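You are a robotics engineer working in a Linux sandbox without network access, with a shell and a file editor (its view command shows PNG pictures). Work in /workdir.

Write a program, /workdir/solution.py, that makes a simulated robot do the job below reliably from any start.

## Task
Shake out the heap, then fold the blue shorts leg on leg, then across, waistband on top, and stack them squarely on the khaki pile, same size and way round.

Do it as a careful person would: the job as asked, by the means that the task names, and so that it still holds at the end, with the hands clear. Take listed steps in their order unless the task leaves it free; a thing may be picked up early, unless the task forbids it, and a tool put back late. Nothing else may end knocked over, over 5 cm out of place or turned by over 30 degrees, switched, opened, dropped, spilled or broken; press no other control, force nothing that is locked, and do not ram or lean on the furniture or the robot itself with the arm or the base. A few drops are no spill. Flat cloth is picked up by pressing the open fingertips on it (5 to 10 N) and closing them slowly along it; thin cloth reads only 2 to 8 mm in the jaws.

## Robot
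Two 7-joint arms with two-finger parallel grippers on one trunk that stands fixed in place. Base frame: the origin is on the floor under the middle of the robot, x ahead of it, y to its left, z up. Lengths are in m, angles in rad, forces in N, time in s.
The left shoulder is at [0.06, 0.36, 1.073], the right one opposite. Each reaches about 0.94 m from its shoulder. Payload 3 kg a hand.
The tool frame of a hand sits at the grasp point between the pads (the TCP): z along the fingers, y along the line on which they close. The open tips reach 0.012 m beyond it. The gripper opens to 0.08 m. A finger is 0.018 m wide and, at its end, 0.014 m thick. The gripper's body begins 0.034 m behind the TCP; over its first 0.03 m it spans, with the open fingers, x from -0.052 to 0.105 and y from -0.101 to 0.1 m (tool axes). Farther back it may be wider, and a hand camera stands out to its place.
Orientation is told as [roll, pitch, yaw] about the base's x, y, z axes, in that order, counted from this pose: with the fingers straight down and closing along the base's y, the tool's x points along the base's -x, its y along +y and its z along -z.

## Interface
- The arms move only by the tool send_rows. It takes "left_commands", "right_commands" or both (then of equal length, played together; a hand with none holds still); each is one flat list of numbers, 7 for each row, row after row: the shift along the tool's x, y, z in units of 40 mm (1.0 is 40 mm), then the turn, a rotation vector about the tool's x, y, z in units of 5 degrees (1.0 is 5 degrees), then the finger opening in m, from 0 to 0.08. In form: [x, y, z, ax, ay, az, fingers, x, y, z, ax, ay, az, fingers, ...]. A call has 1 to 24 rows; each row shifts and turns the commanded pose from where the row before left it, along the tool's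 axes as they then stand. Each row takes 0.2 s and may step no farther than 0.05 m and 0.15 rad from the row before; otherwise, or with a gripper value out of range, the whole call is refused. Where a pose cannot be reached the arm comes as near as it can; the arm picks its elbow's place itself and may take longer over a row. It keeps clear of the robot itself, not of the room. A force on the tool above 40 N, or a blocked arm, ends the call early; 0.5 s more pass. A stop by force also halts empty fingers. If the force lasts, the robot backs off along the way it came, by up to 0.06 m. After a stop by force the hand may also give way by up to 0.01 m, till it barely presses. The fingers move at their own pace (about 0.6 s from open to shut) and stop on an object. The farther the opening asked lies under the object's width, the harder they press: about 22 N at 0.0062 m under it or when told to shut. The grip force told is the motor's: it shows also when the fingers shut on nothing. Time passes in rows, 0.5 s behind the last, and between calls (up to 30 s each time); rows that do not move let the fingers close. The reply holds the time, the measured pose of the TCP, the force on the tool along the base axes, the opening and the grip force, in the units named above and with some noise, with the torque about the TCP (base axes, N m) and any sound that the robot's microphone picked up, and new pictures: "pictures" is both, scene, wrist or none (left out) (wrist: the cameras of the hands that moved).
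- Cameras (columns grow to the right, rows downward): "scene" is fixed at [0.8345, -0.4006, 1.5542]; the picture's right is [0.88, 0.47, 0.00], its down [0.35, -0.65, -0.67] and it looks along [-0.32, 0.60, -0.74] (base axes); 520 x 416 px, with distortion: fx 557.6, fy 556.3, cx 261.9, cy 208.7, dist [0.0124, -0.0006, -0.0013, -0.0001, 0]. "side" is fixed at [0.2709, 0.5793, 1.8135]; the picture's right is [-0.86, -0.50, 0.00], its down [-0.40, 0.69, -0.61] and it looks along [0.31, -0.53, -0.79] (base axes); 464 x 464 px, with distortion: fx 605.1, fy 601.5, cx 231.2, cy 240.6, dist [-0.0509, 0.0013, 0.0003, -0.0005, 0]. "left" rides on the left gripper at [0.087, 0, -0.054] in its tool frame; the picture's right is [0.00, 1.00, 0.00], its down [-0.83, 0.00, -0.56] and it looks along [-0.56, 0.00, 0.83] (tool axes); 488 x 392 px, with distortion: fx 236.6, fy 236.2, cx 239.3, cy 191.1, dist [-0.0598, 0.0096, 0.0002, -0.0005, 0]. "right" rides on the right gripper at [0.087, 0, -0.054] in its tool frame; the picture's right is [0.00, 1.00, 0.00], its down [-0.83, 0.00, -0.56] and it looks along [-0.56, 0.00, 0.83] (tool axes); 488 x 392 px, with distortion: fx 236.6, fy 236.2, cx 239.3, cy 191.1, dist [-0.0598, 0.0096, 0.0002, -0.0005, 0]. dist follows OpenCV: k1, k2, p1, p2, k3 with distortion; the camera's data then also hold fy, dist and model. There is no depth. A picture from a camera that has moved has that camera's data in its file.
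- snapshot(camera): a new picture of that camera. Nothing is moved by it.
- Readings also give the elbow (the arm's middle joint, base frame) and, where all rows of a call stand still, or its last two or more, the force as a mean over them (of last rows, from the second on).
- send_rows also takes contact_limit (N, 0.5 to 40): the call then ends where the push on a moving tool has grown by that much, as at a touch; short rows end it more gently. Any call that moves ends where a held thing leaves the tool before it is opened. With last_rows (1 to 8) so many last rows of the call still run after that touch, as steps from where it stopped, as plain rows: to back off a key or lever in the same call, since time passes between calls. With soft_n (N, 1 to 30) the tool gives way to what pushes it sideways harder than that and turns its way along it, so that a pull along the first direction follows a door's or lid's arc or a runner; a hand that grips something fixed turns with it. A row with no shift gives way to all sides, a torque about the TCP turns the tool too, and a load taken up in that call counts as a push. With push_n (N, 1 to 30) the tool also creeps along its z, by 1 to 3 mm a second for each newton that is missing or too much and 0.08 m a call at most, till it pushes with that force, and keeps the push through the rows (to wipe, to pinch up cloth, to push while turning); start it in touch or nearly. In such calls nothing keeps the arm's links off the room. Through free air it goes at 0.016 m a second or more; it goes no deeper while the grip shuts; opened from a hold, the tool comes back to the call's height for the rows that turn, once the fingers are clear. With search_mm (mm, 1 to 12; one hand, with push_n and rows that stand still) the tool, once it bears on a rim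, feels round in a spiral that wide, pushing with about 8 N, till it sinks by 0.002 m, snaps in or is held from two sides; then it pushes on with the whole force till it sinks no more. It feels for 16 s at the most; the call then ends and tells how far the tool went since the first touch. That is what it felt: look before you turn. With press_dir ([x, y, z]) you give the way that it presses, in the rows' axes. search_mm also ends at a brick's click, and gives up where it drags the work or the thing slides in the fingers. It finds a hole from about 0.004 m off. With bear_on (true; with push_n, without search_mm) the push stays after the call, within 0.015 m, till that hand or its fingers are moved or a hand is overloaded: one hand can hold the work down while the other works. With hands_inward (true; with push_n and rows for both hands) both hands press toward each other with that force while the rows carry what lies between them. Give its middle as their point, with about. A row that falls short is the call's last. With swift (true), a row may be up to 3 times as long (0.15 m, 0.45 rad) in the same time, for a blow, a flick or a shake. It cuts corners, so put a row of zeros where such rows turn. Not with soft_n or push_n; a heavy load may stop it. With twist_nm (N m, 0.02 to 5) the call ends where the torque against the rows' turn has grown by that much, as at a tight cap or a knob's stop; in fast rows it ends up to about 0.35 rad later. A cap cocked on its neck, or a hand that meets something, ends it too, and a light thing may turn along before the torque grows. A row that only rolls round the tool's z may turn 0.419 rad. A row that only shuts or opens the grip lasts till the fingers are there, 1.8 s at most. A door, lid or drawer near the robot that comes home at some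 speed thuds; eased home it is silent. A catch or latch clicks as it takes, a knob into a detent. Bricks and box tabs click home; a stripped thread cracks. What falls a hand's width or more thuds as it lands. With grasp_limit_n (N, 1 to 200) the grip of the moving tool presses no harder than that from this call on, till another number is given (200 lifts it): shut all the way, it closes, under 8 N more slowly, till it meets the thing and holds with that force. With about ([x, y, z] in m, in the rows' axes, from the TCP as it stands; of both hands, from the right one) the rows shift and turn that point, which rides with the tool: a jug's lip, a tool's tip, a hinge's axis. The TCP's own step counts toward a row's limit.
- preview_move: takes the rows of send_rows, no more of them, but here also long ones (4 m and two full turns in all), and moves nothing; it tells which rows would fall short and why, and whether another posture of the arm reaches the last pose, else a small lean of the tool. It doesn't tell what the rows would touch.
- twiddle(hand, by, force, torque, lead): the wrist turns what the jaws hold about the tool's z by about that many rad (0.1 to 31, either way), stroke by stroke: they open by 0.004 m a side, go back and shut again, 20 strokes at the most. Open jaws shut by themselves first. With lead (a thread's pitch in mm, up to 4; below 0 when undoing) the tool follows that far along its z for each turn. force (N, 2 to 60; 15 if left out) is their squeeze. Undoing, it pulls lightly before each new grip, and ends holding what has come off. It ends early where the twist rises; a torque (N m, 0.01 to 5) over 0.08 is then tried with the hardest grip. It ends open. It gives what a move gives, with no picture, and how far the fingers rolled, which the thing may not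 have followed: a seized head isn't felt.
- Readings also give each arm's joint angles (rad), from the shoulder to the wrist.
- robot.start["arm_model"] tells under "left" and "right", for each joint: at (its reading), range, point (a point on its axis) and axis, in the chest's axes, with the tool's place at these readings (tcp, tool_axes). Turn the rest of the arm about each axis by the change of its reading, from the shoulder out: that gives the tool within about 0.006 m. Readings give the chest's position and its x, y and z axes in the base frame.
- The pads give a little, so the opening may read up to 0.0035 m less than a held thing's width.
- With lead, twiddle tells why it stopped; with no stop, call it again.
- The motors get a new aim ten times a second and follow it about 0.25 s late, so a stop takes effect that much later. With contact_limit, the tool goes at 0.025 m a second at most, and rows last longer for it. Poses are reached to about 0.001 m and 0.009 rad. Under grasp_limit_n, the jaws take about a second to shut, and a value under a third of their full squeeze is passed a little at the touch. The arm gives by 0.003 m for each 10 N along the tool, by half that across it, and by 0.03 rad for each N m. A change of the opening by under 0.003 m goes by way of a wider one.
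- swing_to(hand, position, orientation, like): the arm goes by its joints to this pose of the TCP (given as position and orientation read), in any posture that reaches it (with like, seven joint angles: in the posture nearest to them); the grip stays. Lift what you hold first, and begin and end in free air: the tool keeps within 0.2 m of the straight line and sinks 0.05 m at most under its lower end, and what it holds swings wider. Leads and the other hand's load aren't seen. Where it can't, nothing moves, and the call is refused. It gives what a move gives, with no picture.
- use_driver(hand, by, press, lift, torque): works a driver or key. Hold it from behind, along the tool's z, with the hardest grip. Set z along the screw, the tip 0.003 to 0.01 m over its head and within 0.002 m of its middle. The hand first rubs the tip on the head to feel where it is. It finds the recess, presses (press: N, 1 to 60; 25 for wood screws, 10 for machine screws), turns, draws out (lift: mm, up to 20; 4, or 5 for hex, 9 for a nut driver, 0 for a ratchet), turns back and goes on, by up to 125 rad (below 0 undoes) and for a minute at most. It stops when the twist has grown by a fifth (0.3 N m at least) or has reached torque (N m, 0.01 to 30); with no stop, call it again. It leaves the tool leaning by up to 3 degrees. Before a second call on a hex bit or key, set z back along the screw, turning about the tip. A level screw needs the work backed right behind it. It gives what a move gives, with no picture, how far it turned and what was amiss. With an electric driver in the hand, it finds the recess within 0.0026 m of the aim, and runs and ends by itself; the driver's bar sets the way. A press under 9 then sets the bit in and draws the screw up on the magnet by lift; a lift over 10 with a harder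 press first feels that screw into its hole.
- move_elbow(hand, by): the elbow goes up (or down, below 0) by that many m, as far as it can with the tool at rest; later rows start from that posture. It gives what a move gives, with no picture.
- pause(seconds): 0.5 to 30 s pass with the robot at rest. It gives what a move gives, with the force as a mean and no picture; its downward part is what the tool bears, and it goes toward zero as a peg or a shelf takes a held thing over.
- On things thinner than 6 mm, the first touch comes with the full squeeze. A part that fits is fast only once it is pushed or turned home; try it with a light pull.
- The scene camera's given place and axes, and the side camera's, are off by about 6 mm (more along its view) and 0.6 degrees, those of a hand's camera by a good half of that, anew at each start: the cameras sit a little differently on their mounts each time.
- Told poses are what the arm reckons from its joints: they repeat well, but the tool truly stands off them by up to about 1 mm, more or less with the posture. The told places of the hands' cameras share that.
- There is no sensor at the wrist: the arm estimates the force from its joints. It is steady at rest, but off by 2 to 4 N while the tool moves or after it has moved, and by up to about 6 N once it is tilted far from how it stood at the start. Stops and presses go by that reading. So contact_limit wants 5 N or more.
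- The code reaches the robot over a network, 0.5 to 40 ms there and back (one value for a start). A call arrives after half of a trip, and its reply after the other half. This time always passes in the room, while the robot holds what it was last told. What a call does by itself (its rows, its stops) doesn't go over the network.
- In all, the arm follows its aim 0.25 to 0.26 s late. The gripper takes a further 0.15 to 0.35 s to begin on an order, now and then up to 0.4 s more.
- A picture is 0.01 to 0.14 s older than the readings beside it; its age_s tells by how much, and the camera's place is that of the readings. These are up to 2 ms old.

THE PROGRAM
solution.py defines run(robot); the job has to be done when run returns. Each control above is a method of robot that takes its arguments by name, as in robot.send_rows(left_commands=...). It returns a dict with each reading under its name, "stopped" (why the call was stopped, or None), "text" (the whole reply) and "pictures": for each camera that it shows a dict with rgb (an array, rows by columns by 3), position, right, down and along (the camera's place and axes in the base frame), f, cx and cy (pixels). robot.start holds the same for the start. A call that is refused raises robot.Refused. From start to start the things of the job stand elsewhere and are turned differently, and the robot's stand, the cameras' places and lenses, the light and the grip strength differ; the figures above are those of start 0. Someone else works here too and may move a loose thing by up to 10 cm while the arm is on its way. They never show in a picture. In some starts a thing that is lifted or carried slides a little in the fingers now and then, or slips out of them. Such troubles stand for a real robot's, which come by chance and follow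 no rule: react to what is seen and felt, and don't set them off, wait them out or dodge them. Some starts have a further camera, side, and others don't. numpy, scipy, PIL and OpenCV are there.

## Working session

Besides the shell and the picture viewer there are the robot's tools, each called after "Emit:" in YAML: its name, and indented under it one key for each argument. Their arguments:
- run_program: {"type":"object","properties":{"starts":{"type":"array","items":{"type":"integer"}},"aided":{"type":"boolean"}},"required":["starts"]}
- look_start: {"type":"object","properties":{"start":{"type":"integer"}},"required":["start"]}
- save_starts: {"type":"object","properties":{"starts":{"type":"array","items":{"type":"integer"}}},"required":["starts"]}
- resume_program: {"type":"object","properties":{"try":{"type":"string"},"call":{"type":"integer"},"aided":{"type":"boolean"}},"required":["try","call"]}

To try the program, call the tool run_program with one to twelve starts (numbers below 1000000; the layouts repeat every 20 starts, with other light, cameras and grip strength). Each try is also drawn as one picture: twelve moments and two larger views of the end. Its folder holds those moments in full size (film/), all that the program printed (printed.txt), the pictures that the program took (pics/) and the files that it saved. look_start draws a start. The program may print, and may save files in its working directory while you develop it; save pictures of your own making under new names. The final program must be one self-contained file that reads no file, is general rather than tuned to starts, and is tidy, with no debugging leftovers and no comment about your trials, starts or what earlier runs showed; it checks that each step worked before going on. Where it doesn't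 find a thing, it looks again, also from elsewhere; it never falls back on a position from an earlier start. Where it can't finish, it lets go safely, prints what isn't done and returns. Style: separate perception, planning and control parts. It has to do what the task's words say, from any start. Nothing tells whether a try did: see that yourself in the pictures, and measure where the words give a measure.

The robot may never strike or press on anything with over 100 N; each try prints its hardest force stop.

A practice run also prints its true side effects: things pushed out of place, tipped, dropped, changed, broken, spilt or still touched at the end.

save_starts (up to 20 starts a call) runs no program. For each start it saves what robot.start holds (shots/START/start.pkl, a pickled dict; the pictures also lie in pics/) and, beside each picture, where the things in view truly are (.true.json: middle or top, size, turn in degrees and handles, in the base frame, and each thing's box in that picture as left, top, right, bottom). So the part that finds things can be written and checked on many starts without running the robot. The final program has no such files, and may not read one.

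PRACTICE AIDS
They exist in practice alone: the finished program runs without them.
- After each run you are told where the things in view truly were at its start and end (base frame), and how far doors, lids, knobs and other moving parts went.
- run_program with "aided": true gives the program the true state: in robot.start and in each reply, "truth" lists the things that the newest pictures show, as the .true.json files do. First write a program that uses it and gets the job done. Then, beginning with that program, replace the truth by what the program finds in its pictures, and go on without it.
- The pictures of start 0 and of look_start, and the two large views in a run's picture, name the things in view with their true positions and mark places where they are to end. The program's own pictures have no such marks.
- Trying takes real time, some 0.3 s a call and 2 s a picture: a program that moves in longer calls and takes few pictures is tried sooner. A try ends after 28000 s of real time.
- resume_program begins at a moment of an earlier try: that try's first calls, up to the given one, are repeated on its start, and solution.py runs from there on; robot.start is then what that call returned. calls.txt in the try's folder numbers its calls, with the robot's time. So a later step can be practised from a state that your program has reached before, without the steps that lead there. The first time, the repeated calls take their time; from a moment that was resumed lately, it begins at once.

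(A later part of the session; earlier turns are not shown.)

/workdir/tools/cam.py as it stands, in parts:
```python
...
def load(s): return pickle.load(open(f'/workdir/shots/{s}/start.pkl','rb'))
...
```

View /workdir/view/a.png

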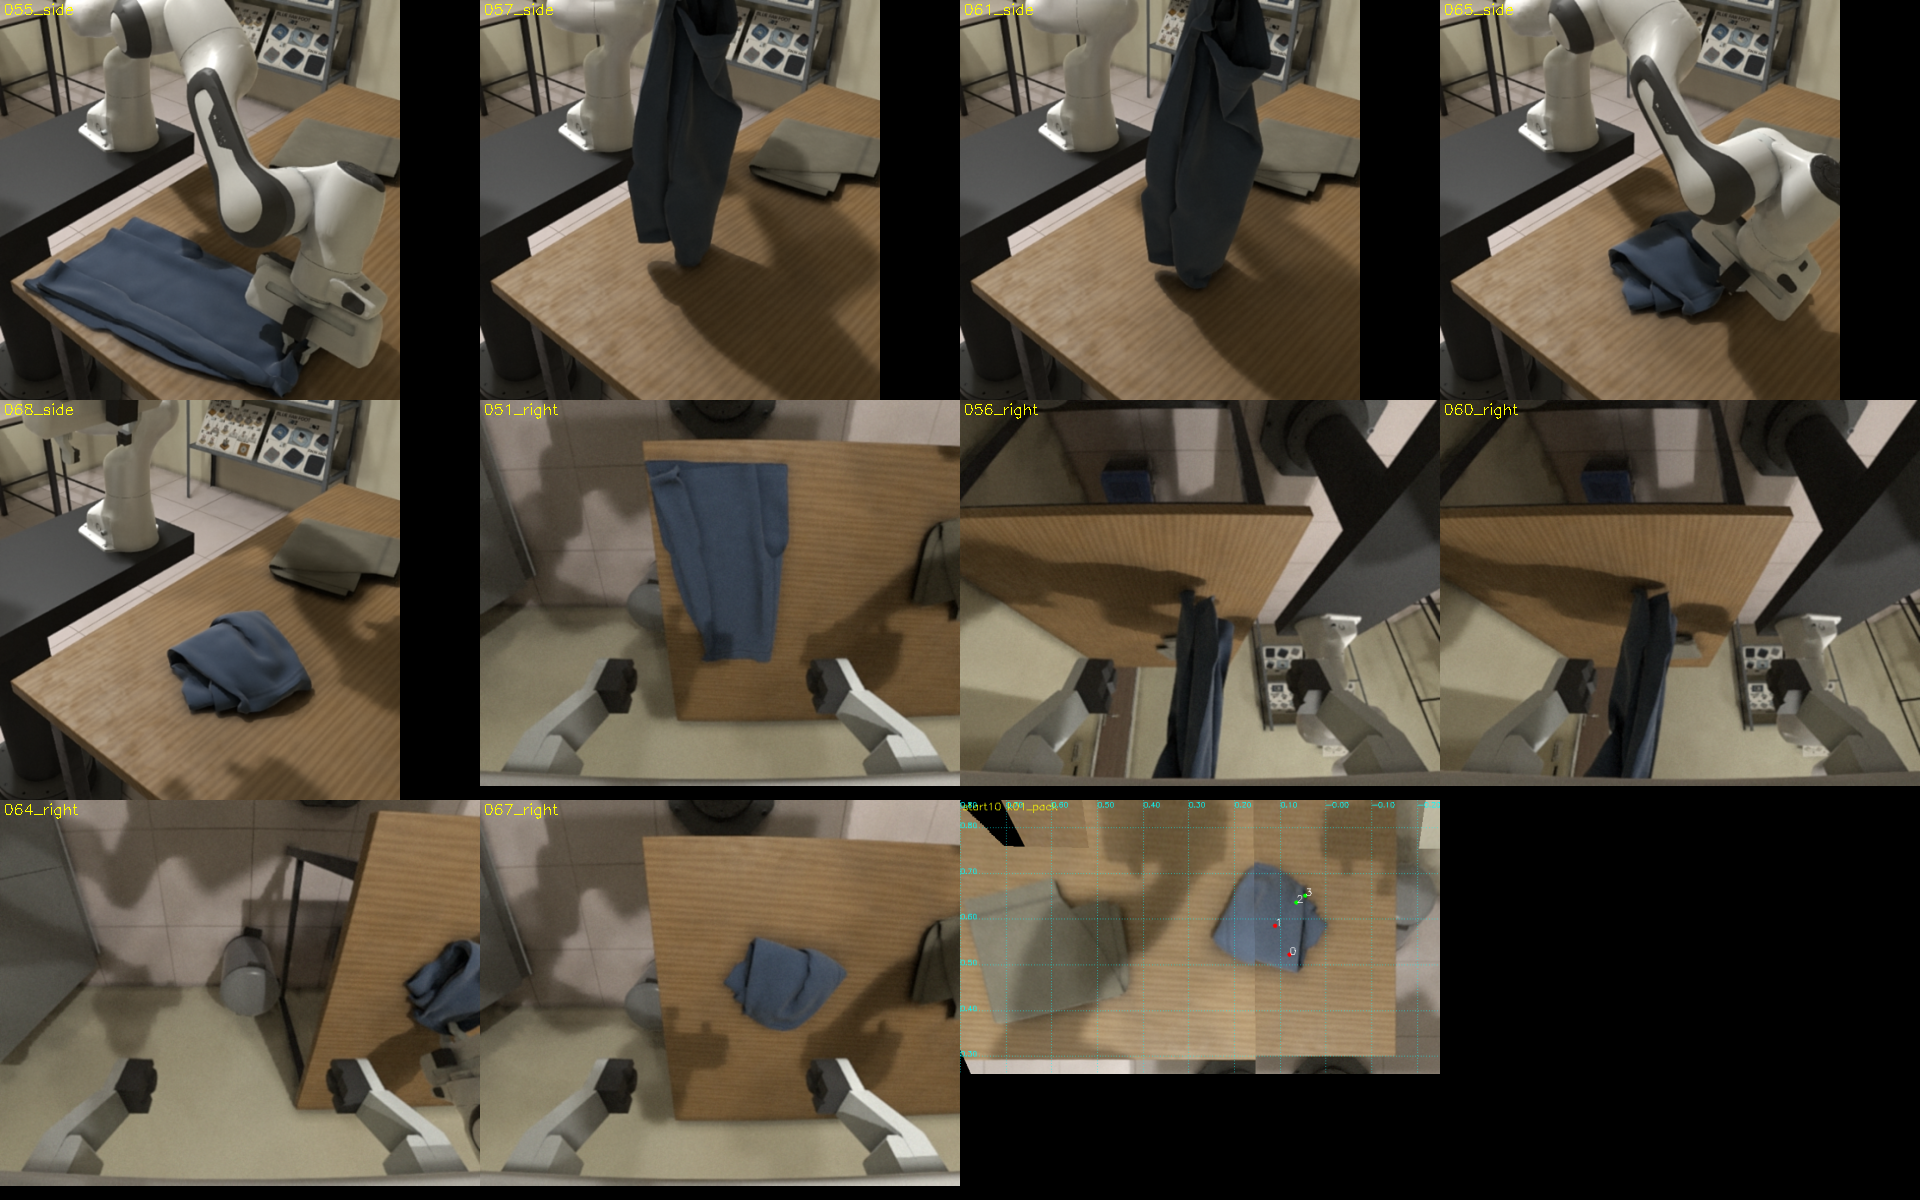

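```bash
cd /workdir; ls; ls runs | tail -40; cat dev/b2.py
```

```text
dev
pics
runs
shots
solution.py
start0
tools
view
002_start6
003_start0
004_start1
004_start16
004_start2
004_start4
005_start0
005_start1
005_start10
005_start11
005_start13
005_start15
005_start2
005_start3
005_start6
005_start8
006_start10
007_start10
import numpy as np, cv2, time, pickle, json, sys, os
from scipy.spatial.transform import Rotation as Rot
sys.path.insert(0,'/workdir/tools')
from cam import proj,ray,hit,tri
R0=np.diag([-1.,1.,-1.]); HANDS=('left','right'); TZ=0.75; PI=np.pi
SH={'left':np.array([0.06,0.36,1.073]),'right':np.array([0.06,-0.36,1.073])}
_log=open('log.txt','a',buffering=1)
def log(*a): print(*a,file=_log)
def rpy(r=0,p=0,y=0): return Rot.from_euler('xyz',[r,p,y]).as_matrix()@R0
def unit(v): v=np.array(v,float); return v/np.linalg.norm(v)
def lean(d,deg,yaw=0):
    d=unit(d[:2]); return Rot.from_rotvec(np.array([d[1],-d[0],0])*np.radians(deg)).as_matrix()@rpy(0,0,yaw)
def outward(h,p,deg,yaw=0): return lean(np.array(p[:2])-SH[h][:2],deg,yaw)
def reach_pose(h,p,yaw):
    r=np.linalg.norm(np.array(p[:2])-SH[h][:2]); return outward(h,p,float(np.clip((r-0.76)/0.1*30,0,40)),yaw)
def other(h): return 'left' if h=='right' else 'right'
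YAW={'left':-PI/2,'right':PI/2}
def wrap(a,ref=0,per=2*PI): return (a-ref+per/2)%per-per/2+ref
class Bot:
    def __init__(s,robot):
        s.r=robot; s.last=robot.start; s.grip={h:(0.08 if robot.start[h+'_finger_gap']>0.03 else 0.) for h in HANDS}; s.n=0
        s.cmd={h:s.pose(h) for h in HANDS}; s.T=None; s.k=0; s.note(robot.start)
    def pose(s,h): return np.array(s.last[h+'_position']),rpy(*s.last[h+'_orientation'])
    def gap(s,h): return s.last[h+'_finger_gap']
    def note(s,o):
        for t in o.get('truth',[]):
            if 'blue' in t['name']:
                s.T=t; log('   T',t['own_corners'],'neck',t['neck'],'open',t['lies_open'],'top',t['top_z'],'c',t['centre'])
    def go(s,left=None,right=None,step=0.048,turn=0.145,n=None,pictures=None,**kw):
        if step>0.05: kw['swift']=True; turn=max(turn,0.3)
        W={h:(w if isinstance(w,list) else [w]) for h,w in(('left',left),('right',right)) if w is not None}
        m=max(len(w) for w in W.values()); N=[1]*m if n is None else list(n) if isinstance(n,list) else [n]*m
        for h in W:
            p,R=s.cmd[h]; g=s.grip[h]; out=[]
            for i in range(m):
                q,Q,G=(tuple(W[h][i])+(None,)*3)[:3] if i<len(W[h]) else (None,)*3
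                q=p if q is None else np.array(q,float); Q=R if Q is None else Q; g=g if G is None else G
                N[i]=max(N[i],int(np.ceil(np.linalg.norm(q-p)/step)),int(np.ceil(Rot.from_matrix(R.T@Q).magnitude()/turn)));p,R=q,Q
                out.append((q,Q,g))
            W[h]=out
        RW={}
        for h,w in W.items():
            p,R=s.cmd[h]; RW[h]=[]
            for (q,Q,g),k in zip(w,N):
                rv=Rot.from_matrix(R.T@Q).as_rotvec()/k; d=(q-p)/k
                for i in range(k):
                    row=[*(R.T@d/0.04),*(rv/np.radians(5)),g]; R=R@Rot.from_rotvec(rv).as_matrix(); p=p+d
                    RW[h].append((row,p,R,g))
        T=sum(N)
        for i in range(0,T,24):
            a={h+'_commands':[float(v) for r in rw[i:i+24] for v in r[0]] for h,rw in RW.items()}
            if pictures and i+24>=T: a['pictures']=pictures
            for h,rw in RW.items(): _,p,R,g=rw[i:i+24][-1]; s.cmd[h]=(p,R); s.grip[h]=g
            s.call('send_rows',**a,**kw)
            for h in W:
                p,R=s.pose(h); e=np.linalg.norm(p-s.cmd[h][0])
                if e>0.003: log('    off',h,np.round(p-s.cmd[h][0],4),round(Rot.from_matrix(R.T@s.cmd[h][1]).magnitude(),3))
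                if s.last['stopped'] or e>0.012: s.cmd[h]=(p,R)
                elif 'push_n' in kw: s.cmd[h]=(p+R[:,2]*0.0003*kw['push_n'],R)
            if s.last['stopped']: break
        return s.last
    def call(s,name,**kw):
        t=time.time(); o=getattr(s.r,name)(**kw); s.n+=1
        if 'left_position' in o: s.last=o
        L=s.last; nr=len(kw.get('left_commands',kw.get('right_commands',[])))//7
        log(f"#{s.n} {name[:4]} {nr}r real {time.time()-t:.0f} t {L['clock']} L{L['left_position']} g{L['left_finger_gap']} F{L['left_wrist_force']} R{L['right_position']} g{L['right_finger_gap']} F{L['right_wrist_force']}")
        for l in o['text'].split('\n'):
            if not l.startswith(('left','right','chest','clock','taken','stops so')): log('    |',l[:300])
        s.note(o)
        return o
    def snap(s,cam): return s.call('snapshot',camera=cam)['pictures'][cam]
    def keep(s,tag,pics,**extra):
        s.k+=1; pickle.dump(dict(pics=pics,truth=s.T,cmd=s.cmd,**extra),open(f'k{s.k:02d}_{tag}.pkl','wb')); log('KEEP',s.k,tag)
def blue(rgb):
    f=cv2.GaussianBlur(rgb.astype(np.float32),(0,0),0.8)
    return ((f[...,2]-f[...,0])/(f[...,2]+f[...,0]+10)>0.05)
X0,X1,Y0,Y1,RES=0.2,1.0,-0.3,0.85,0.002
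GX,GY=np.meshgrid(np.arange(X1,X0,-RES),np.arange(Y1,Y0,-RES),indexing='ij')
def hand_free(p):
    m=np.ones(p['rgb'].shape[:2],np.uint8)
    cv2.fillPoly(m,[np.array([[0,392],[0,360],[105,245],[168,245],[168,325],[110,362],[375,362],[312,325],[312,245],[380,245],[488,360],[488,392]])],0)
    return m
def top_mask(pics,z=TZ+0.004):
    yes=np.zeros(GX.shape,bool); no=yes.copy()
    for p in pics:
        uv=proj(p,np.stack([GX,GY,np.full_like(GX,z)],-1)).astype(np.float32)
        seen=cv2.remap(hand_free(p),uv[...,0],uv[...,1],cv2.INTER_NEAREST)>0
        m=cv2.remap(blue(p['rgb']).astype(np.float32),uv[...,0],uv[...,1],cv2.INTER_LINEAR)>0.5
        yes|=seen&m; no|=seen&~m
    m=cv2.morphologyEx((yes&~no).astype(np.uint8),cv2.MORPH_OPEN,np.ones((3,3),np.uint8))
    n,l=cv2.connectedComponents(m); on=(GX>0.29)&(GY>-0.15)
    if n<2: return m>0
    return l==1+np.argmax(np.bincount(l[on],minlength=n)[1:])
def pts(m): return np.c_[GX[m],GY[m]]
def tip(X,d):
    s=X@d; t=X[s>s.max()-0.003]; t=t[np.argmin(np.linalg.norm(t-np.median(t,0),axis=1))]
    return t,unit(t-X[np.linalg.norm(X-t,axis=1)<0.06].mean(0))
def pinch(b,G,opening=0.06,mode='push',z0=TZ+0.0165,pictures=None):
    P={h:np.array([g[0][0],g[0][1],z0]) for h,g in G.items()}; R={h:reach_pose(h,P[h],g[1]) for h,g in G.items()}
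    b.go(**{h:[(P[h]+[0,0,0.07],R[h],opening),(P[h]+[0,0,0.02],),(P[h]+[0,0,0.005],),(P[h],)] for h in G},step=0.08)
    gs=list(np.linspace(opening,0,5)[1:])
    if mode=='push':
        return b.go(**{h:[(None,)]*3+[(P[h]+[0.0002*(i%2==0),0,0],None,g) for i,g in enumerate(gs)]+[(None,)]*2 for h in G},push_n=6,pictures=pictures)
    for h in G:
        z=b.pose(h)[0][2]; P[h][2]=z-0.002 if z>z0+0.001 else TZ+0.0122
    return b.go(**{h:[(P[h],),(None,)]+[(P[h]+[0.0002*(i%2==0),0,0],None,g) for i,g in enumerate(gs)]+[(None,)]*2 for h in G},pictures=pictures)
def survey(b,tag,**extra):
    b.go(left=([0.44,0.33,1.17],lean([-1,0],8,0)),right=([0.44,-0.02,1.17],lean([-1,0],8,0)),step=0.1,pictures='both')
    pics=[b.last['pictures'][h] for h in HANDS]; b.keep(tag,b.last['pictures'],**extra); return top_mask(pics)
def hold(x,yc,z,w,deg=0): return dict(left=([x,yc+w/2,z],lean([1,0],deg,-PI/2)),right=([x,yc-w/2,z],lean([1,0],deg,PI/2)))
def path(*hs): return {h:[a[h] for a in hs] for h in HANDS}
def stretch(b,w0,w1,yc=0.17,z=1.27,x=0.42):
    b.go(**hold(x,yc,z,w0),step=0.08)
    b.go(**hold(x,yc,z,w1),contact_limit=5,pictures='both')
    return b.pose('left')[0][1]-b.pose('right')[0][1]
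def shake(b,w,yc=0.17,z=1.27,x=0.42):
    b.go(**path(*[hold(x+dx,yc,z+dz,w) for dx,dz in[(0.06,0.06),(-0.03,-0.04),(0.06,0.06),(-0.03,-0.04),(0,0)]]),step=0.14)
def lay(b,w,yc=0.17,L=0.44,x1=0.75):
    b.go(**path(hold(0.30,yc,TZ+L+0.03,w),hold(0.30,yc,TZ+L-0.05,w),hold(x1-0.08,yc,TZ+0.08,w,10),hold(x1,yc,TZ+0.025,w,15)))
    P={h:b.cmd[h][0] for h in HANDS}
    b.go(**{h:[(None,None,0.05),(P[h]+[0.02,0,0.03],),(P[h]+[0,0,0.12],None,0.08)] for h in HANDS})
    return P
def level_pose(h,p,yaw,margin=0.775):
    """leans about the closing axis only, as much as reach needs"""
    v=np.array(p[:2])-SH[h][:2]; r=np.linalg.norm(v); ax=rpy(0,0,yaw)[:2,0]; c=ax@v/r
    need=max(0,r-margin); deg=min(42,np.degrees(np.arcsin(min(1,need/0.17/max(abs(c),0.3)))))
    return lean(ax*np.sign(c),deg,yaw)
def pinch2(b,G,pictures=None,push=6):
    """G[h]=(xy,yaw,opening,shift,layers_z)"""
    P={};R={}
    for h,g in G.items():
        R[h]=level_pose(h,g[0],g[1]); P[h]=np.array([g[0][0],g[0][1],TZ+g[4]+0.0145])-R[h][:,2]*np.array([1,1,0])*0.012
    b.go(**{h:[(P[h]+[0,0,0.07],R[h],G[h][2]),(P[h]+[0,0,0.02],),(P[h]+[0,0,0.005],),(P[h],)] for h in G},step=0.08)
    N=5
    return b.go(**{h:[(None,)]*2+[(P[h]+np.r_[g[3],0]*i/N,None,g[2]*(1-i/N)) for i in range(1,N+1)] for h,g in G.items()},push_n=push,pictures=pictures)
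def arc(S,E,H,n):
    s=(1-np.cos(np.linspace(0,PI,n+1)[1:]))/2
    return [S+(E-S)*t+[0,0,H*np.sin(PI*t)**0.8 if t<1 else 0] for t in s],s
def slerp(A,B,t): return A@Rot.from_rotvec(Rot.from_matrix(A.T@B).as_rotvec()*t).as_matrix()
def close_look(b,tag,h,pts_,z=1.0):
    pics={}
    for i,c in enumerate(pts_):
        b.go(**{h:([c[0],c[1],z],lean([-1,0],20,0))},step=0.1,pictures='both'); pics[f'{h}{i}']=b.last['pictures'][h]; pics[f'scene{i}']=b.last['pictures']['scene']
    b.keep(tag,pics)
```

```bash
cd /workdir; cat runs/005_start10/solution.py; echo ------; cat runs/006_start10/solution.py; echo ------; cat solution.py; echo -----; cat tools/cam.py tools/m.py tools/kv.py tools/sv.py
```

```text
import sys,os
sys.path.insert(0,'/workdir/dev')
from b2 import *
def camyaw(u,h): return wrap(np.arctan2(-u[1],-u[0]),YAW[h])
def first(b,rng,mode):
    m=survey(b,'heap'); X=pts(m); c=X.mean(0)+rng.uniform(-0.04,0.04,2)-[0.01,0]
    b.go(left=([0.42,0.48,1.1],rpy()),right=[([*c,0.93],rpy()),([*c,0.805],rpy())],step=0.08)
    b.go(right=[([c[0],c[1],0.8048],None,0.0),(None,),(None,)])
    b.go(right=[([0.5,0.2,1.33],outward('right',[.5,.15],25)),([0.5,0.2,1.22],),([0.5,0.2,1.36],),([0.5,0.2,1.22],),([0.5,0.2,1.33],)],step=0.14)
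    b.go(right=[([0.5,0.22,1.22],),([0.5,-0.15,0.98],rpy())],left=[(None,),([0.42,0.3,1.05],rpy())],step=0.07,pictures='both'); b.keep('tip1',b.last['pictures'])
    t,u=tip(pts(top_mask([b.last['pictures']['left']])),np.array([0,1.]))
    yaw=np.clip(camyaw(u,'left'),-PI/2-0.5,-PI/2+0.9)
    pinch(b,{'left':(t-u*0.025,yaw)},mode=mode,pictures='wrist')
    b.go(left=[([0.5,0.25,1.15],rpy(0,0,-PI/2)),(None,),([0.48,0.1,1.52],outward('left',[.48,.1],55,-PI/2))],right=[([0.5,-0.05,1.0],rpy()),([0.5,-0.051,1.0],None,0.08),([0.42,-0.25,1.1],rpy())],n=[1,3,1],step=0.09)
    b.go(left=[([0.5,0.0,1.43],outward('left',[.48,.1],45,-PI/2)),([0.5,0.40,1.13],rpy(0,0,-PI/2))],right=[(None,),([0.42,-0.1,1.05],rpy())],step=0.07,pictures='both'); b.keep('tip2',b.last['pictures'])
    t,u=tip(pts(top_mask([b.last['pictures']['right']])),np.array([0,-1.]))
    yaw=np.clip(camyaw(u,'right'),PI/2-0.9,PI/2+0.7)
    pinch(b,{'right':(t-u*0.025,yaw)},mode=mode,pictures='wrist')
def run(robot):
    b=Bot(robot); seed=int(robot.start['left_position'][0]*1e4); rng=np.random.default_rng(seed); mode=['push','pos'][seed%2]; log(mode)
    first(b,rng,mode)
    w=stretch(b,0.57,0.72,z=1.22); b.keep('hold',b.last['pictures']); w-=0.015
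    shake(b,w,z=1.22); P=lay(b,w,0.185,0.40)
    for it in range(2):
        m=survey(b,'laid',rel=P); X=pts(m); C=np.array(b.T['own_corners'])[:,:2]
        held=[int(np.argmin(np.linalg.norm(C-P[h][:2],axis=1))) for h in HANDS]; log('held',held); print(mode,'held',held,round(w,3),b.T['lies_open'])
        if sorted(held) in([0,2],[1,3]): pair=(1,2) if 2 in held else (0,3)
        else: pair=(2,3)
        pair=sorted(pair,key=lambda i:-C[i][1]+0.3*C[i][0]*0); G={}
        for h,i in zip(HANDS,pair):
            u=unit(C[i]-X[np.linalg.norm(X-C[i],axis=1)<0.06].mean(0)) if (np.linalg.norm(X-C[i],axis=1)<0.06).any() else unit(C[i]-X.mean(0))
            e=C[i]-C[pair[0]+pair[1]-i]
            G[h]=(C[i]-u*0.028,camyaw(unit(e),h))
        log(G); pinch(b,G,opening=0.05,mode=mode,pictures='wrist')
        ww=0.34 if sorted(pair)==[2,3] else 0.42
        b.go(**{h:(b.cmd[h][0]+[-0.03,0,0.15],) for h in HANDS},step=0.08)
        w=stretch(b,ww-0.05,ww+0.06,yc=0.14,z=1.27 if ww<0.4 else 1.38); b.keep('hold',b.last['pictures']); w-=0.01
        shake(b,w,0.14,z=1.27 if ww<0.4 else 1.38); P=lay(b,w,0.14,0.44 if ww<0.4 else 0.55,0.76)
        if ww<0.4: break
    survey(b,'flat',rel=P); print(round(w,3),b.T['lies_open'])
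------
import sys,os
sys.path.insert(0,'/workdir/dev')
from b2 import *
def run(robot):
    b=Bot(robot)
    C=np.array([[0.348, 0.45], [0.325, -0.15], [0.778, -0.048], [0.784, 0.319]])
    pinch2(b,{'left':([0.765,0.315],0,0.05,[0,-0.02],0.002),'right':([0.36,0.42],PI/2,0.05,[0.02,0],0.002)},pictures='both')
    b.snap('side')
    S={h:b.cmd[h][0] for h in HANDS}
    E={'left':np.array([0.762,-0.025,TZ+0.03]),'right':np.array([0.365,-0.125,TZ+0.03])}
    RE={'left':lean([1,0],20,0),'right':lean([0,1],40,PI/2)}
    W={}
    for h in HANDS:
        p,s=arc(S[h],E[h],0.36*np.linalg.norm(E[h]-S[h]),16); W[h]=[(q,slerp(b.cmd[h][1],RE[h],t)) for q,t in zip(p,s)]
    b.go(**{h:W[h][:8] for h in HANDS},step=0.08,pictures='both'); b.snap('side')
    b.go(**{h:W[h][8:] for h in HANDS},step=0.08,pictures='both'); b.snap('side')
    b.go(**{h:[(None,None,0.035),(E[h]+[0,-0.025,0.01],),(E[h]+[0,-0.04,0.1],None,0.08)] for h in HANDS})
    survey(b,'half'); b.snap('side')
------
import sys,os
sys.path.insert(0,'/workdir/dev')
from b2 import *
def run(robot):
    b=Bot(robot)
    b.go(right=([0.40,-0.38,1.05],rpy()),left=([0.6,0.1,1.0],rpy(0,0,0)),step=0.1)
    # one hand across the waistband edge
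    pinch2(b,{'left':([0.785,0.02],-PI/2,0.06,[-0.02,0],0.006)},pictures='both'); b.snap('side')
    R=rpy(0,0,-PI/2); p=b.cmd['left'][0]
    b.go(left=[([0.70,0.05,0.88],R),([0.55,0.08,1.05],),([0.50,0.12,1.27],)],right=[(None,),(None,),([0.5,-0.33,1.05],lean([0,1],25,PI/2))],step=0.06,pictures='both'); b.snap('side')
    b.go(left=[([0.50,0.12,1.33],),([0.50,0.12,1.23],),([0.50,0.12,1.33],),([0.50,0.12,1.23],),([0.58,0.12,1.25],)],step=0.12)
    b.call('pause',seconds=0.6); b.snap('right'); b.snap('side')
    b.go(left=[([0.60,0.12,1.19],),([0.415,0.12,1.025],),([0.69,0.12,0.79],lean([1,0],-25,-PI/2))],right=[([0.42,-0.36,1.1],rpy())],step=0.03,pictures='both'); b.snap('side')
    p=b.cmd['left'][0]
    b.go(left=[(None,None,0.04),(p+[0.03,0,0.01],),(p+[0.04,0,0.1],None,0.08)])
    survey(b,'pack'); b.snap('side')
-----
import pickle, numpy as np, cv2, json
def load(s): return pickle.load(open(f'/workdir/shots/{s}/start.pkl','rb'))
def loadpic(path):
    p=json.load(open(path.replace('.png','.json'))); p['rgb']=cv2.imread(path)[...,::-1].copy(); return p
def Kof(p): return np.array([[p['f'],0,p['cx']],[0,p.get('fy',p['f']),p['cy']],[0,0,1.]])
def Rof(p): return np.array([p['right'],p['down'],p['along']],float)
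def proj(p,X):
    X=np.asarray(X,float); c=(X-np.array(p['position']))@Rof(p).T
    z=np.maximum(c[...,2],1e-6); x=c[...,0]/z; y=c[...,1]/z
    k1,k2,p1,p2,k3=p.get('dist',[0]*5); r=x*x+y*y; r=np.minimum(r,4)
    d=1+k1*r+k2*r*r+k3*r**3
    return np.stack([p['f']*(x*d+2*p1*x*y+p2*(r+2*x*x))+p['cx'],p.get('fy',p['f'])*(y*d+p1*(r+2*y*y)+2*p2*x*y)+p['cy']],-1)
def ray(p,uv):
    uv=np.asarray(uv,float).reshape(-1,1,2)
    n=cv2.undistortPoints(uv,Kof(p),np.array(p.get('dist',[0]*5),float)).reshape(-1,2)
    d=np.c_[n,np.ones(len(n))]@Rof(p); return d/np.linalg.norm(d,axis=1,keepdims=True)
def hit(p,uv,z):
    d=ray(p,uv); o=np.array(p['position']); return o+d*((z-o[2])/d[:,2:3])
def top(p,z=0.75,x0=0.2,x1=1.2,y0=-0.35,y1=1.2,res=0.002):
    xs=np.arange(x1,x0,-res); ys=np.arange(y1,y0,-res)
    X,Y=np.meshgrid(xs,ys,indexing='ij'); uv=proj(p,np.stack([X,Y,np.full_like(X,z)],-1)).astype(np.float32)
    im=cv2.remap(p['rgb'],uv[...,0],uv[...,1],cv2.INTER_CUBIC)
    return im
def grid(im,x1=1.2,y1=1.2,res=0.002,step=0.1):
    im=im.copy()
    for x in np.arange(-1,2,step):
        r=int(round((x1-x)/res))
        if 0<=r<im.shape[0]: im[r,::4]=(255,255,0); cv2.putText(im,f'{x:.2f}',(0,r),0,0.35,(255,255,0))
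    for y in np.arange(-1,2,step):
        c=int(round((y1-y)/res))
        if 0<=c<im.shape[1]: im[::4,c]=(255,255,0); cv2.putText(im,f'{y:.2f}',(c,10),0,0.35,(255,255,0))
    return im
def tri(rays):
    A=np.zeros((3,3));b=np.zeros(3)
    for o,d in rays:
        M=np.eye(3)-np.outer(d,d);A+=M;b+=M@np.array(o)
    return np.linalg.solve(A,b)
import sys,cv2,numpy as np,glob,os
def mont(files,out,cols=3,w=488,h=392):
    ims=[]
    for f in files:
        im=cv2.imread(f) if isinstance(f,str) else f
        s=min(w/im.shape[1],h/im.shape[0]); im=cv2.resize(im,None,fx=s,fy=s,interpolation=cv2.INTER_AREA if s<1 else cv2.INTER_CUBIC)
        c=np.zeros((h,w,3),np.uint8); c[:im.shape[0],:im.shape[1]]=im[:h,:w]
        if isinstance(f,str): cv2.putText(c,os.path.basename(f)[:-4],(3,14),0,0.5,(0,255,255),1)
        ims.append(c)
    while len(ims)%cols: ims.append(np.zeros((h,w,3),np.uint8))
    cv2.imwrite(out,np.vstack([np.hstack(ims[i:i+cols]) for i in range(0,len(ims),cols)]))
if __name__=='__main__':
    cols=int(sys.argv[1]); w=int(sys.argv[2]); mont(sys.argv[3:],'/workdir/view/a.png',cols,w,int(w*0.8))
import sys,glob,pickle,os
os.chdir('/tmp')
sys.path[:0]=['/workdir/tools','/workdir/dev']
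from cam import *
from m import mont
from b2 import hand_free
def mosaic(pics,z=0.754,x0=0.2,x1=0.95,y0=-0.27,y1=0.63,res=0.002):
    xs=np.arange(x1,x0,-res); ys=np.arange(y1,y0,-res); X,Y=np.meshgrid(xs,ys,indexing='ij'); P=np.stack([X,Y,np.full_like(X,z)],-1)
    best=np.full(X.shape,1e9); out=np.zeros(X.shape+(3,),np.uint8)
    for p in pics:
        uv=proj(p,P).astype(np.float32); seen=cv2.remap(hand_free(p),uv[...,0],uv[...,1],cv2.INTER_NEAREST)>0
        seen&=((P-p['position'])@p['along'])>0.01
        d=np.where(seen,np.linalg.norm(P-p['position'],axis=-1),1e9); im=cv2.remap(p['rgb'],uv[...,0],uv[...,1],cv2.INTER_CUBIC)
        k=d<best; out[k]=im[k]; best=np.minimum(best,d)
    out=(255*(out/255.)**0.75).astype(np.uint8)
    return out,(lambda q:(int(round((y1-q[1])/res)),int(round((x1-q[0])/res))))
def show(f,cams=None,**kw):
    d=pickle.load(open(f,'rb')); tag=f.split('_')[-1][:-4]
    if cams is None: cams={'tip1':['left'],'tip2':['right']}.get(tag,['left','right'])
    im,px=mosaic([d['pics'][c] for c in cams if c in d['pics']],**kw); im=im[...,::-1].copy()
    if d['truth']:
        for i,c in enumerate(d['truth']['own_corners']):
            if c[2]<0.85: cv2.circle(im,px(c),3,(0,0,255) if i<2 else (0,255,0),-1); cv2.putText(im,str(i),px(c),0,0.5,(255,255,255))
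    cv2.putText(im,f.split('/')[-2][4:]+' '+f.split('/')[-1][:-4],(3,14),0,0.5,(0,255,255)); return im
if __name__=='__main__':
    cols=int(sys.argv[1]); w=int(sys.argv[2]); fs=[f for a in sys.argv[3:] for f in sorted(glob.glob('/workdir/runs/'+a))]
    mont([show(f) for f in fs],'/workdir/view/a.png',cols,w,int(w*0.834))
from kv import *
d=sorted(glob.glob('/workdir/runs/[0-9]*'))[-1]+'/' if len(sys.argv)<3 else '/workdir/runs/'+sys.argv[2]+'/'
fs=[f for c in sys.argv[1].split(',') for f in sorted(glob.glob(d+f'pics/*_{c}.png'))]
ims=[grid(show(f,x0=0.26,x1=0.86,y0=-0.25,y1=0.8,res=0.0015),0.86,0.8,0.0015,0.1) for f in sorted(glob.glob(d+'k*.pkl'))]
mont(fs+ims,'/workdir/view/a.png',4,480,400)
```

View /workdir/start0/pics/000_side.png

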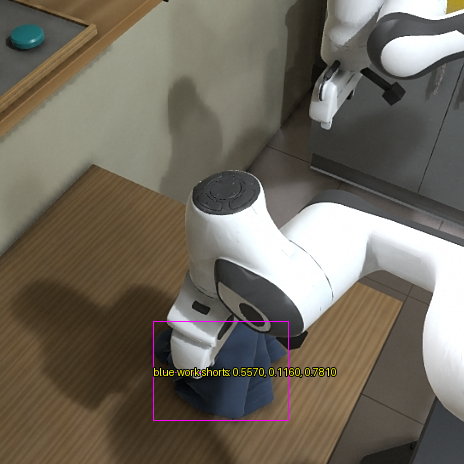

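```bash
cd /workdir; ls runs/006_start10 runs/006_start10/pics runs/007_start10; cat shots/0/pics/*side.true.json 2>/dev/null | head -60; cat runs/006_start10/calls.txt | tail -15
```

```text
runs/006_start10:
calls.txt
film
film.png
k01_half.pkl
log.txt
pics
printed.txt
solution.py

runs/006_start10/pics:
038_left.json
038_left.png
038_right.json
038_right.png
038_scene.json
038_scene.png
040_left.json
040_left.png
040_right.json
040_right.png
040_scene.json
040_scene.png
041_side.json
041_side.png
042_left.json
042_left.png
042_right.json
042_right.png
042_scene.json
042_scene.png
043_side.json
043_side.png
044_left.json
044_left.png
044_right.json
044_right.png
044_scene.json
044_scene.png
045_side.json
045_side.png
047_left.json
047_left.png
047_right.json
047_right.png
047_scene.json
047_scene.png
048_side.json
048_side.png

runs/007_start10:
calls.txt
film
film.png
k01_pack.pkl
log.txt
pics
printed.txt
solution.py
{"time_s": 0.0, "things": [{"name": "blue work shorts", "centre": [0.557, 0.116, 0.781], "corners": [[0.463, 0.227, 0.762], [0.507, -0.008, 0.755], [0.658, 0.059, 0.787], [0.669, 0.193, 0.751]], "top_z": 0.858, "own_corners": [[0.603, 0.096, 0.752], [0.589, 0.225, 0.751], [0.473, 0.234, 0.755], [0.458, 0.078, 0.752]], "lies_open": 0.19, "neck": [0.53, 0.191, 0.751], "box": [153, 321, 288, 420]}]}22 74.4 s send_rows
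23 77.4 s send_rows
24 82.7 s send_rows
25 85.3 s send_rows
26 88.1 s send_rows
27 90.7 s send_rows
28 92.7 s send_rows
29 92.8 s snapshot
30 95.3 s send_rows
31 95.3 s snapshot
32 97.5 s send_rows
33 97.5 s snapshot
34 101.1 s send_rows
35 103.1 s send_rows
36 103.3 s snapshot
```

```bash
cd /workdir; python tools/m.py 2 900 start0/pics/000_scene.png start0/pics/000_left.png; python - <<'E'
import json,glob
for f in sorted(glob.glob('/workdir/shots/0/pics/*.true.json')):
    print(f); print(open(f).read())
E
cat runs/007_start10/printed.txt | tail -30
```

```text
/workdir/shots/0/pics/000_left.true.json
{"time_s": 0.0, "things": [{"name": "blue work shorts", "centre": [0.557, 0.116, 0.781], "corners": [[0.463, 0.227, 0.762], [0.507, -0.008, 0.755], [0.658, 0.059, 0.787], [0.669, 0.193, 0.751]], "top_z": 0.858, "own_corners": [[0.603, 0.096, 0.752], [0.589, 0.225, 0.751], [0.473, 0.234, 0.755], [0.458, 0.078, 0.752]], "lies_open": 0.19, "neck": [0.53, 0.191, 0.751], "box": [93, 61, 251, 207]}]}
/workdir/shots/0/pics/000_right.true.json
{"time_s": 0.0, "things": [{"name": "blue work shorts", "centre": [0.557, 0.116, 0.781], "corners": [[0.463, 0.227, 0.762], [0.507, -0.008, 0.755], [0.658, 0.059, 0.787], [0.669, 0.193, 0.751]], "top_z": 0.858, "own_corners": [[0.603, 0.096, 0.752], [0.589, 0.225, 0.751], [0.473, 0.234, 0.755], [0.458, 0.078, 0.752]], "lies_open": 0.19, "neck": [0.53, 0.191, 0.751], "box": [391, 40, 497, 182]}]}
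/workdir/shots/0/pics/000_scene.true.json
{"time_s": 0.0, "things": [{"name": "blue work shorts", "centre": [0.557, 0.116, 0.781], "corners": [[0.463, 0.227, 0.762], [0.507, -0.008, 0.755], [0.658, 0.059, 0.787], [0.669, 0.193, 0.751]], "top_z": 0.858, "own_corners": [[0.603, 0.096, 0.752], [0.589, 0.225, 0.751], [0.473, 0.234, 0.755], [0.458, 0.078, 0.752]], "lies_open": 0.19, "neck": [0.53, 0.191, 0.751], "box": [195, 201, 339, 310]}]}
/workdir/shots/0/pics/000_side.true.json
{"time_s": 0.0, "things": [{"name": "blue work shorts", "centre": [0.557, 0.116, 0.781], "corners": [[0.463, 0.227, 0.762], [0.507, -0.008, 0.755], [0.658, 0.059, 0.787], [0.669, 0.193, 0.751]], "top_z": 0.858, "own_corners": [[0.603, 0.096, 0.752], [0.589, 0.225, 0.751], [0.473, 0.234, 0.755], [0.458, 0.078, 0.752]], "lies_open": 0.19, "neck": [0.53, 0.191, 0.751], "box": [153, 321, 288, 420]}]}
```

View /workdir/view/a.png

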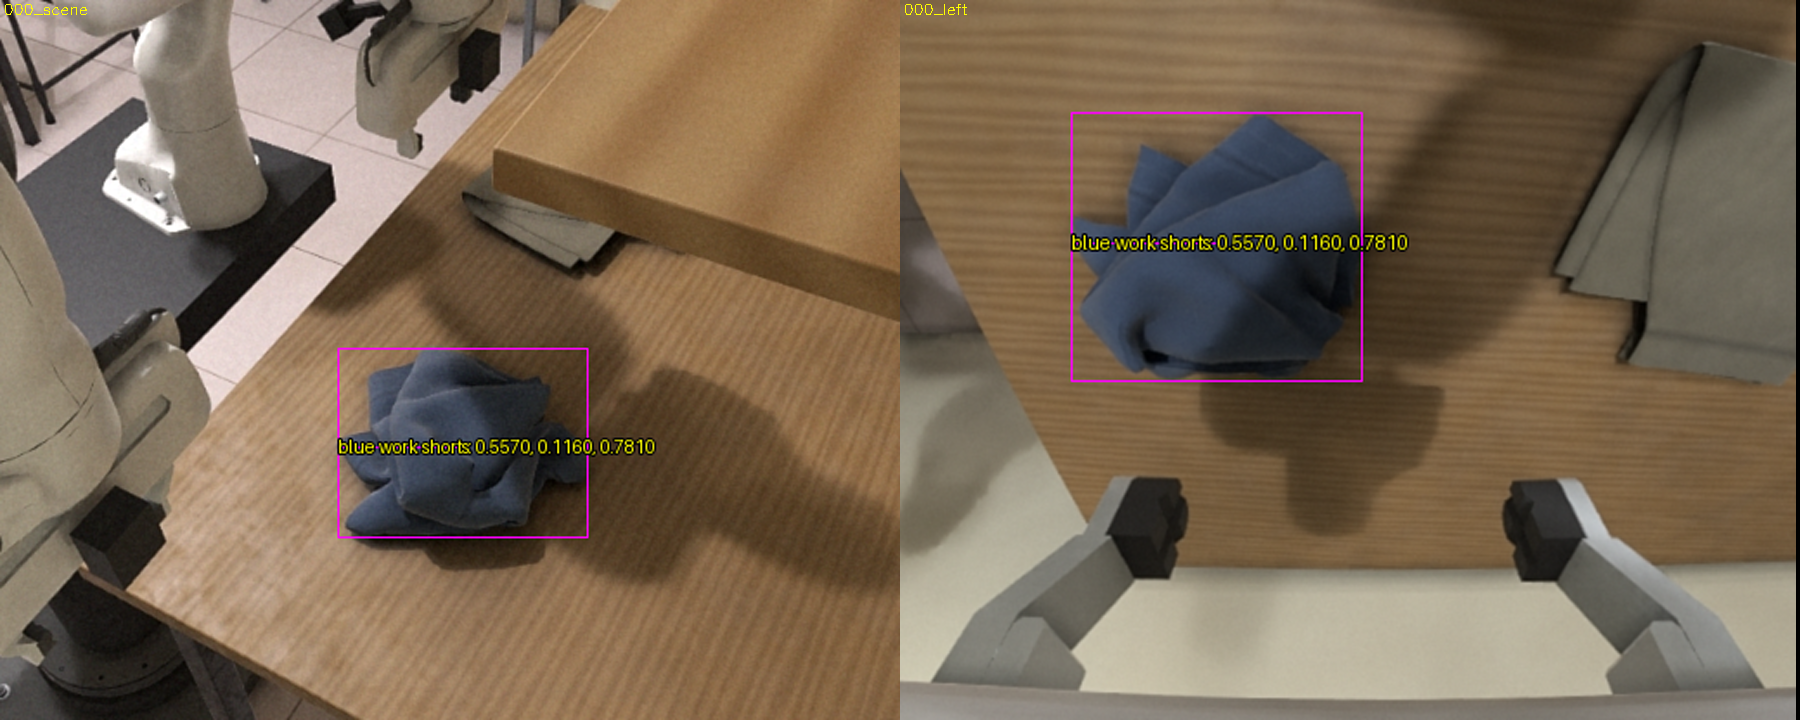

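View /workdir/runs/006_start10/film.png

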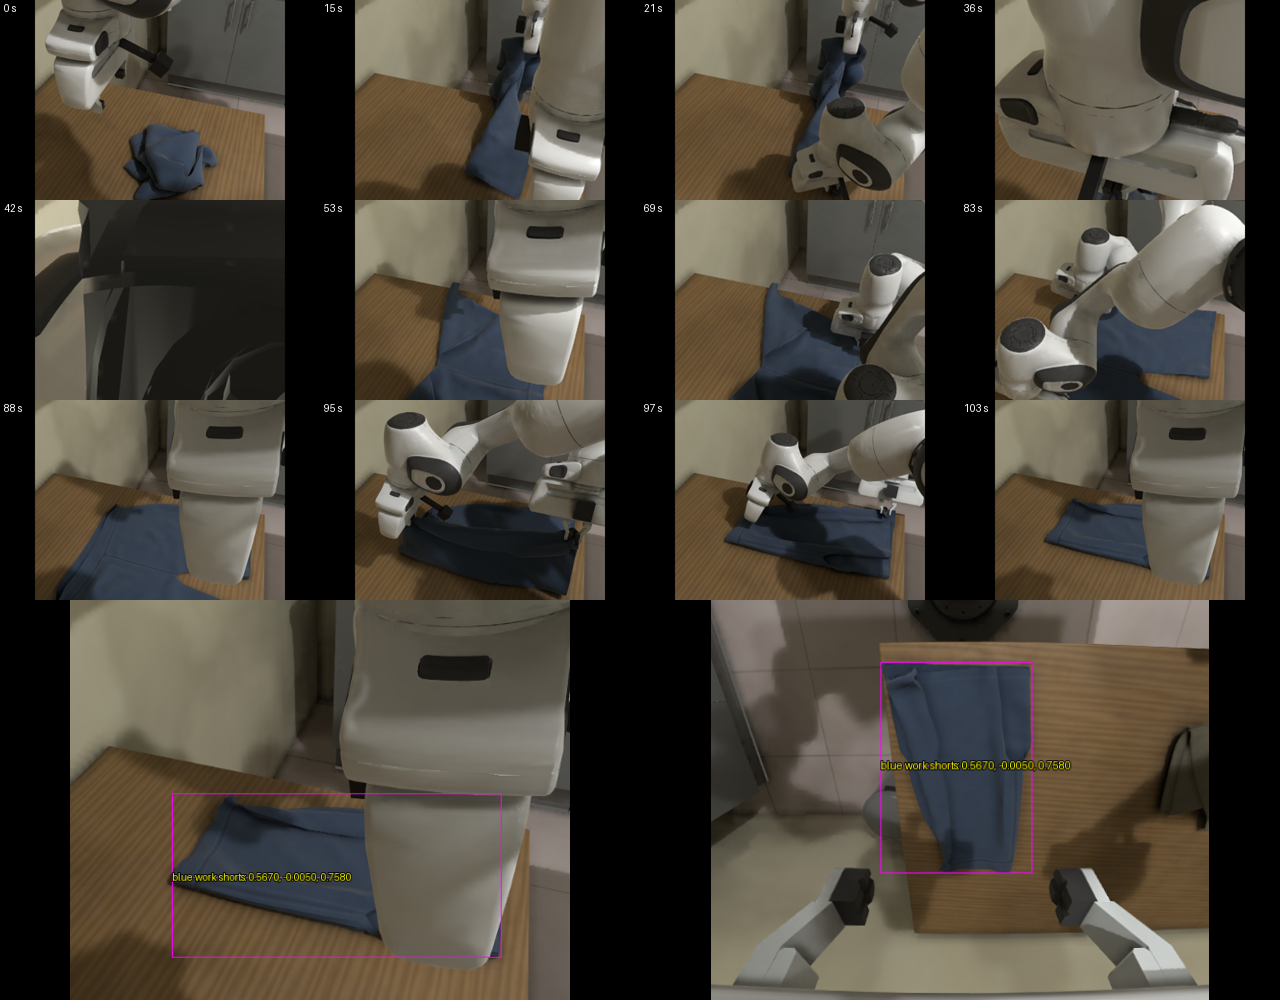

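```bash
cd /workdir; ls runs/002_start6 runs/002_start6/pics runs/003_start0 runs/003_start0/pics | head -80; python - <<'E'
import json,glob
for s in range(20):
    seen={}
    for f in sorted(glob.glob(f'/workdir/shots/{s}/pics/*.true.json')):
        for t in json.load(open(f))['things']:
            if 'blue' not in t['name']:
                t.pop('box',None); seen[t['name']]=t
    print(s,list(seen.values()))
E
```

```text
runs/002_start6:
pics

runs/002_start6/pics:
000_left.json
000_left.png
000_right.json
000_right.png
000_scene.json
000_scene.png
000_side.json
000_side.png

runs/003_start0:
calls.txt
film
film.png
pics
printed.txt
solution.py

runs/003_start0/pics:
000_left.json
000_left.png
000_right.json
000_right.png
000_scene.json
000_scene.png
000_side.json
000_side.png
001_left.json
001_left.png
001_right.json
001_right.png
001_scene.json
001_scene.png
002_left.json
002_left.png
003_left.json
003_left.png
003_right.json
003_right.png
004_right.json
004_right.png
005_right.json
005_right.png
007_right.json
007_right.png
007_scene.json
007_scene.png
008_left.json
008_left.png
008_right.json
008_right.png
008_scene.json
008_scene.png
0 []
1 []
2 []
3 []
4 []
5 []
6 [{'name': 'folded khaki shorts', 'centre': [0.539, 0.568, 0.758], 'size': [0.317, 0.278, 0.016], 'yaw': -82.0, 'tilt': 0, 'foot_top_z': [0.747, 0.768]}]
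7 [{'name': 'folded khaki shorts', 'centre': [0.528, 0.549, 0.758], 'size': [0.317, 0.278, 0.016], 'yaw': -89.0, 'tilt': 0, 'foot_top_z': [0.747, 0.768]}]
8 []
9 [{'name': 'folded khaki shorts', 'centre': [0.503, 0.563, 0.758], 'size': [0.317, 0.278, 0.016], 'yaw': -99.0, 'tilt': 0, 'foot_top_z': [0.747, 0.768]}]
10 []
11 []
12 []
13 [{'name': 'folded khaki shorts', 'centre': [0.539, 0.588, 0.758], 'size': [0.317, 0.278, 0.016], 'yaw': -87.0, 'tilt': 0, 'foot_top_z': [0.747, 0.768]}]
14 []
15 []
16 []
17 []
18 []
19 []
```

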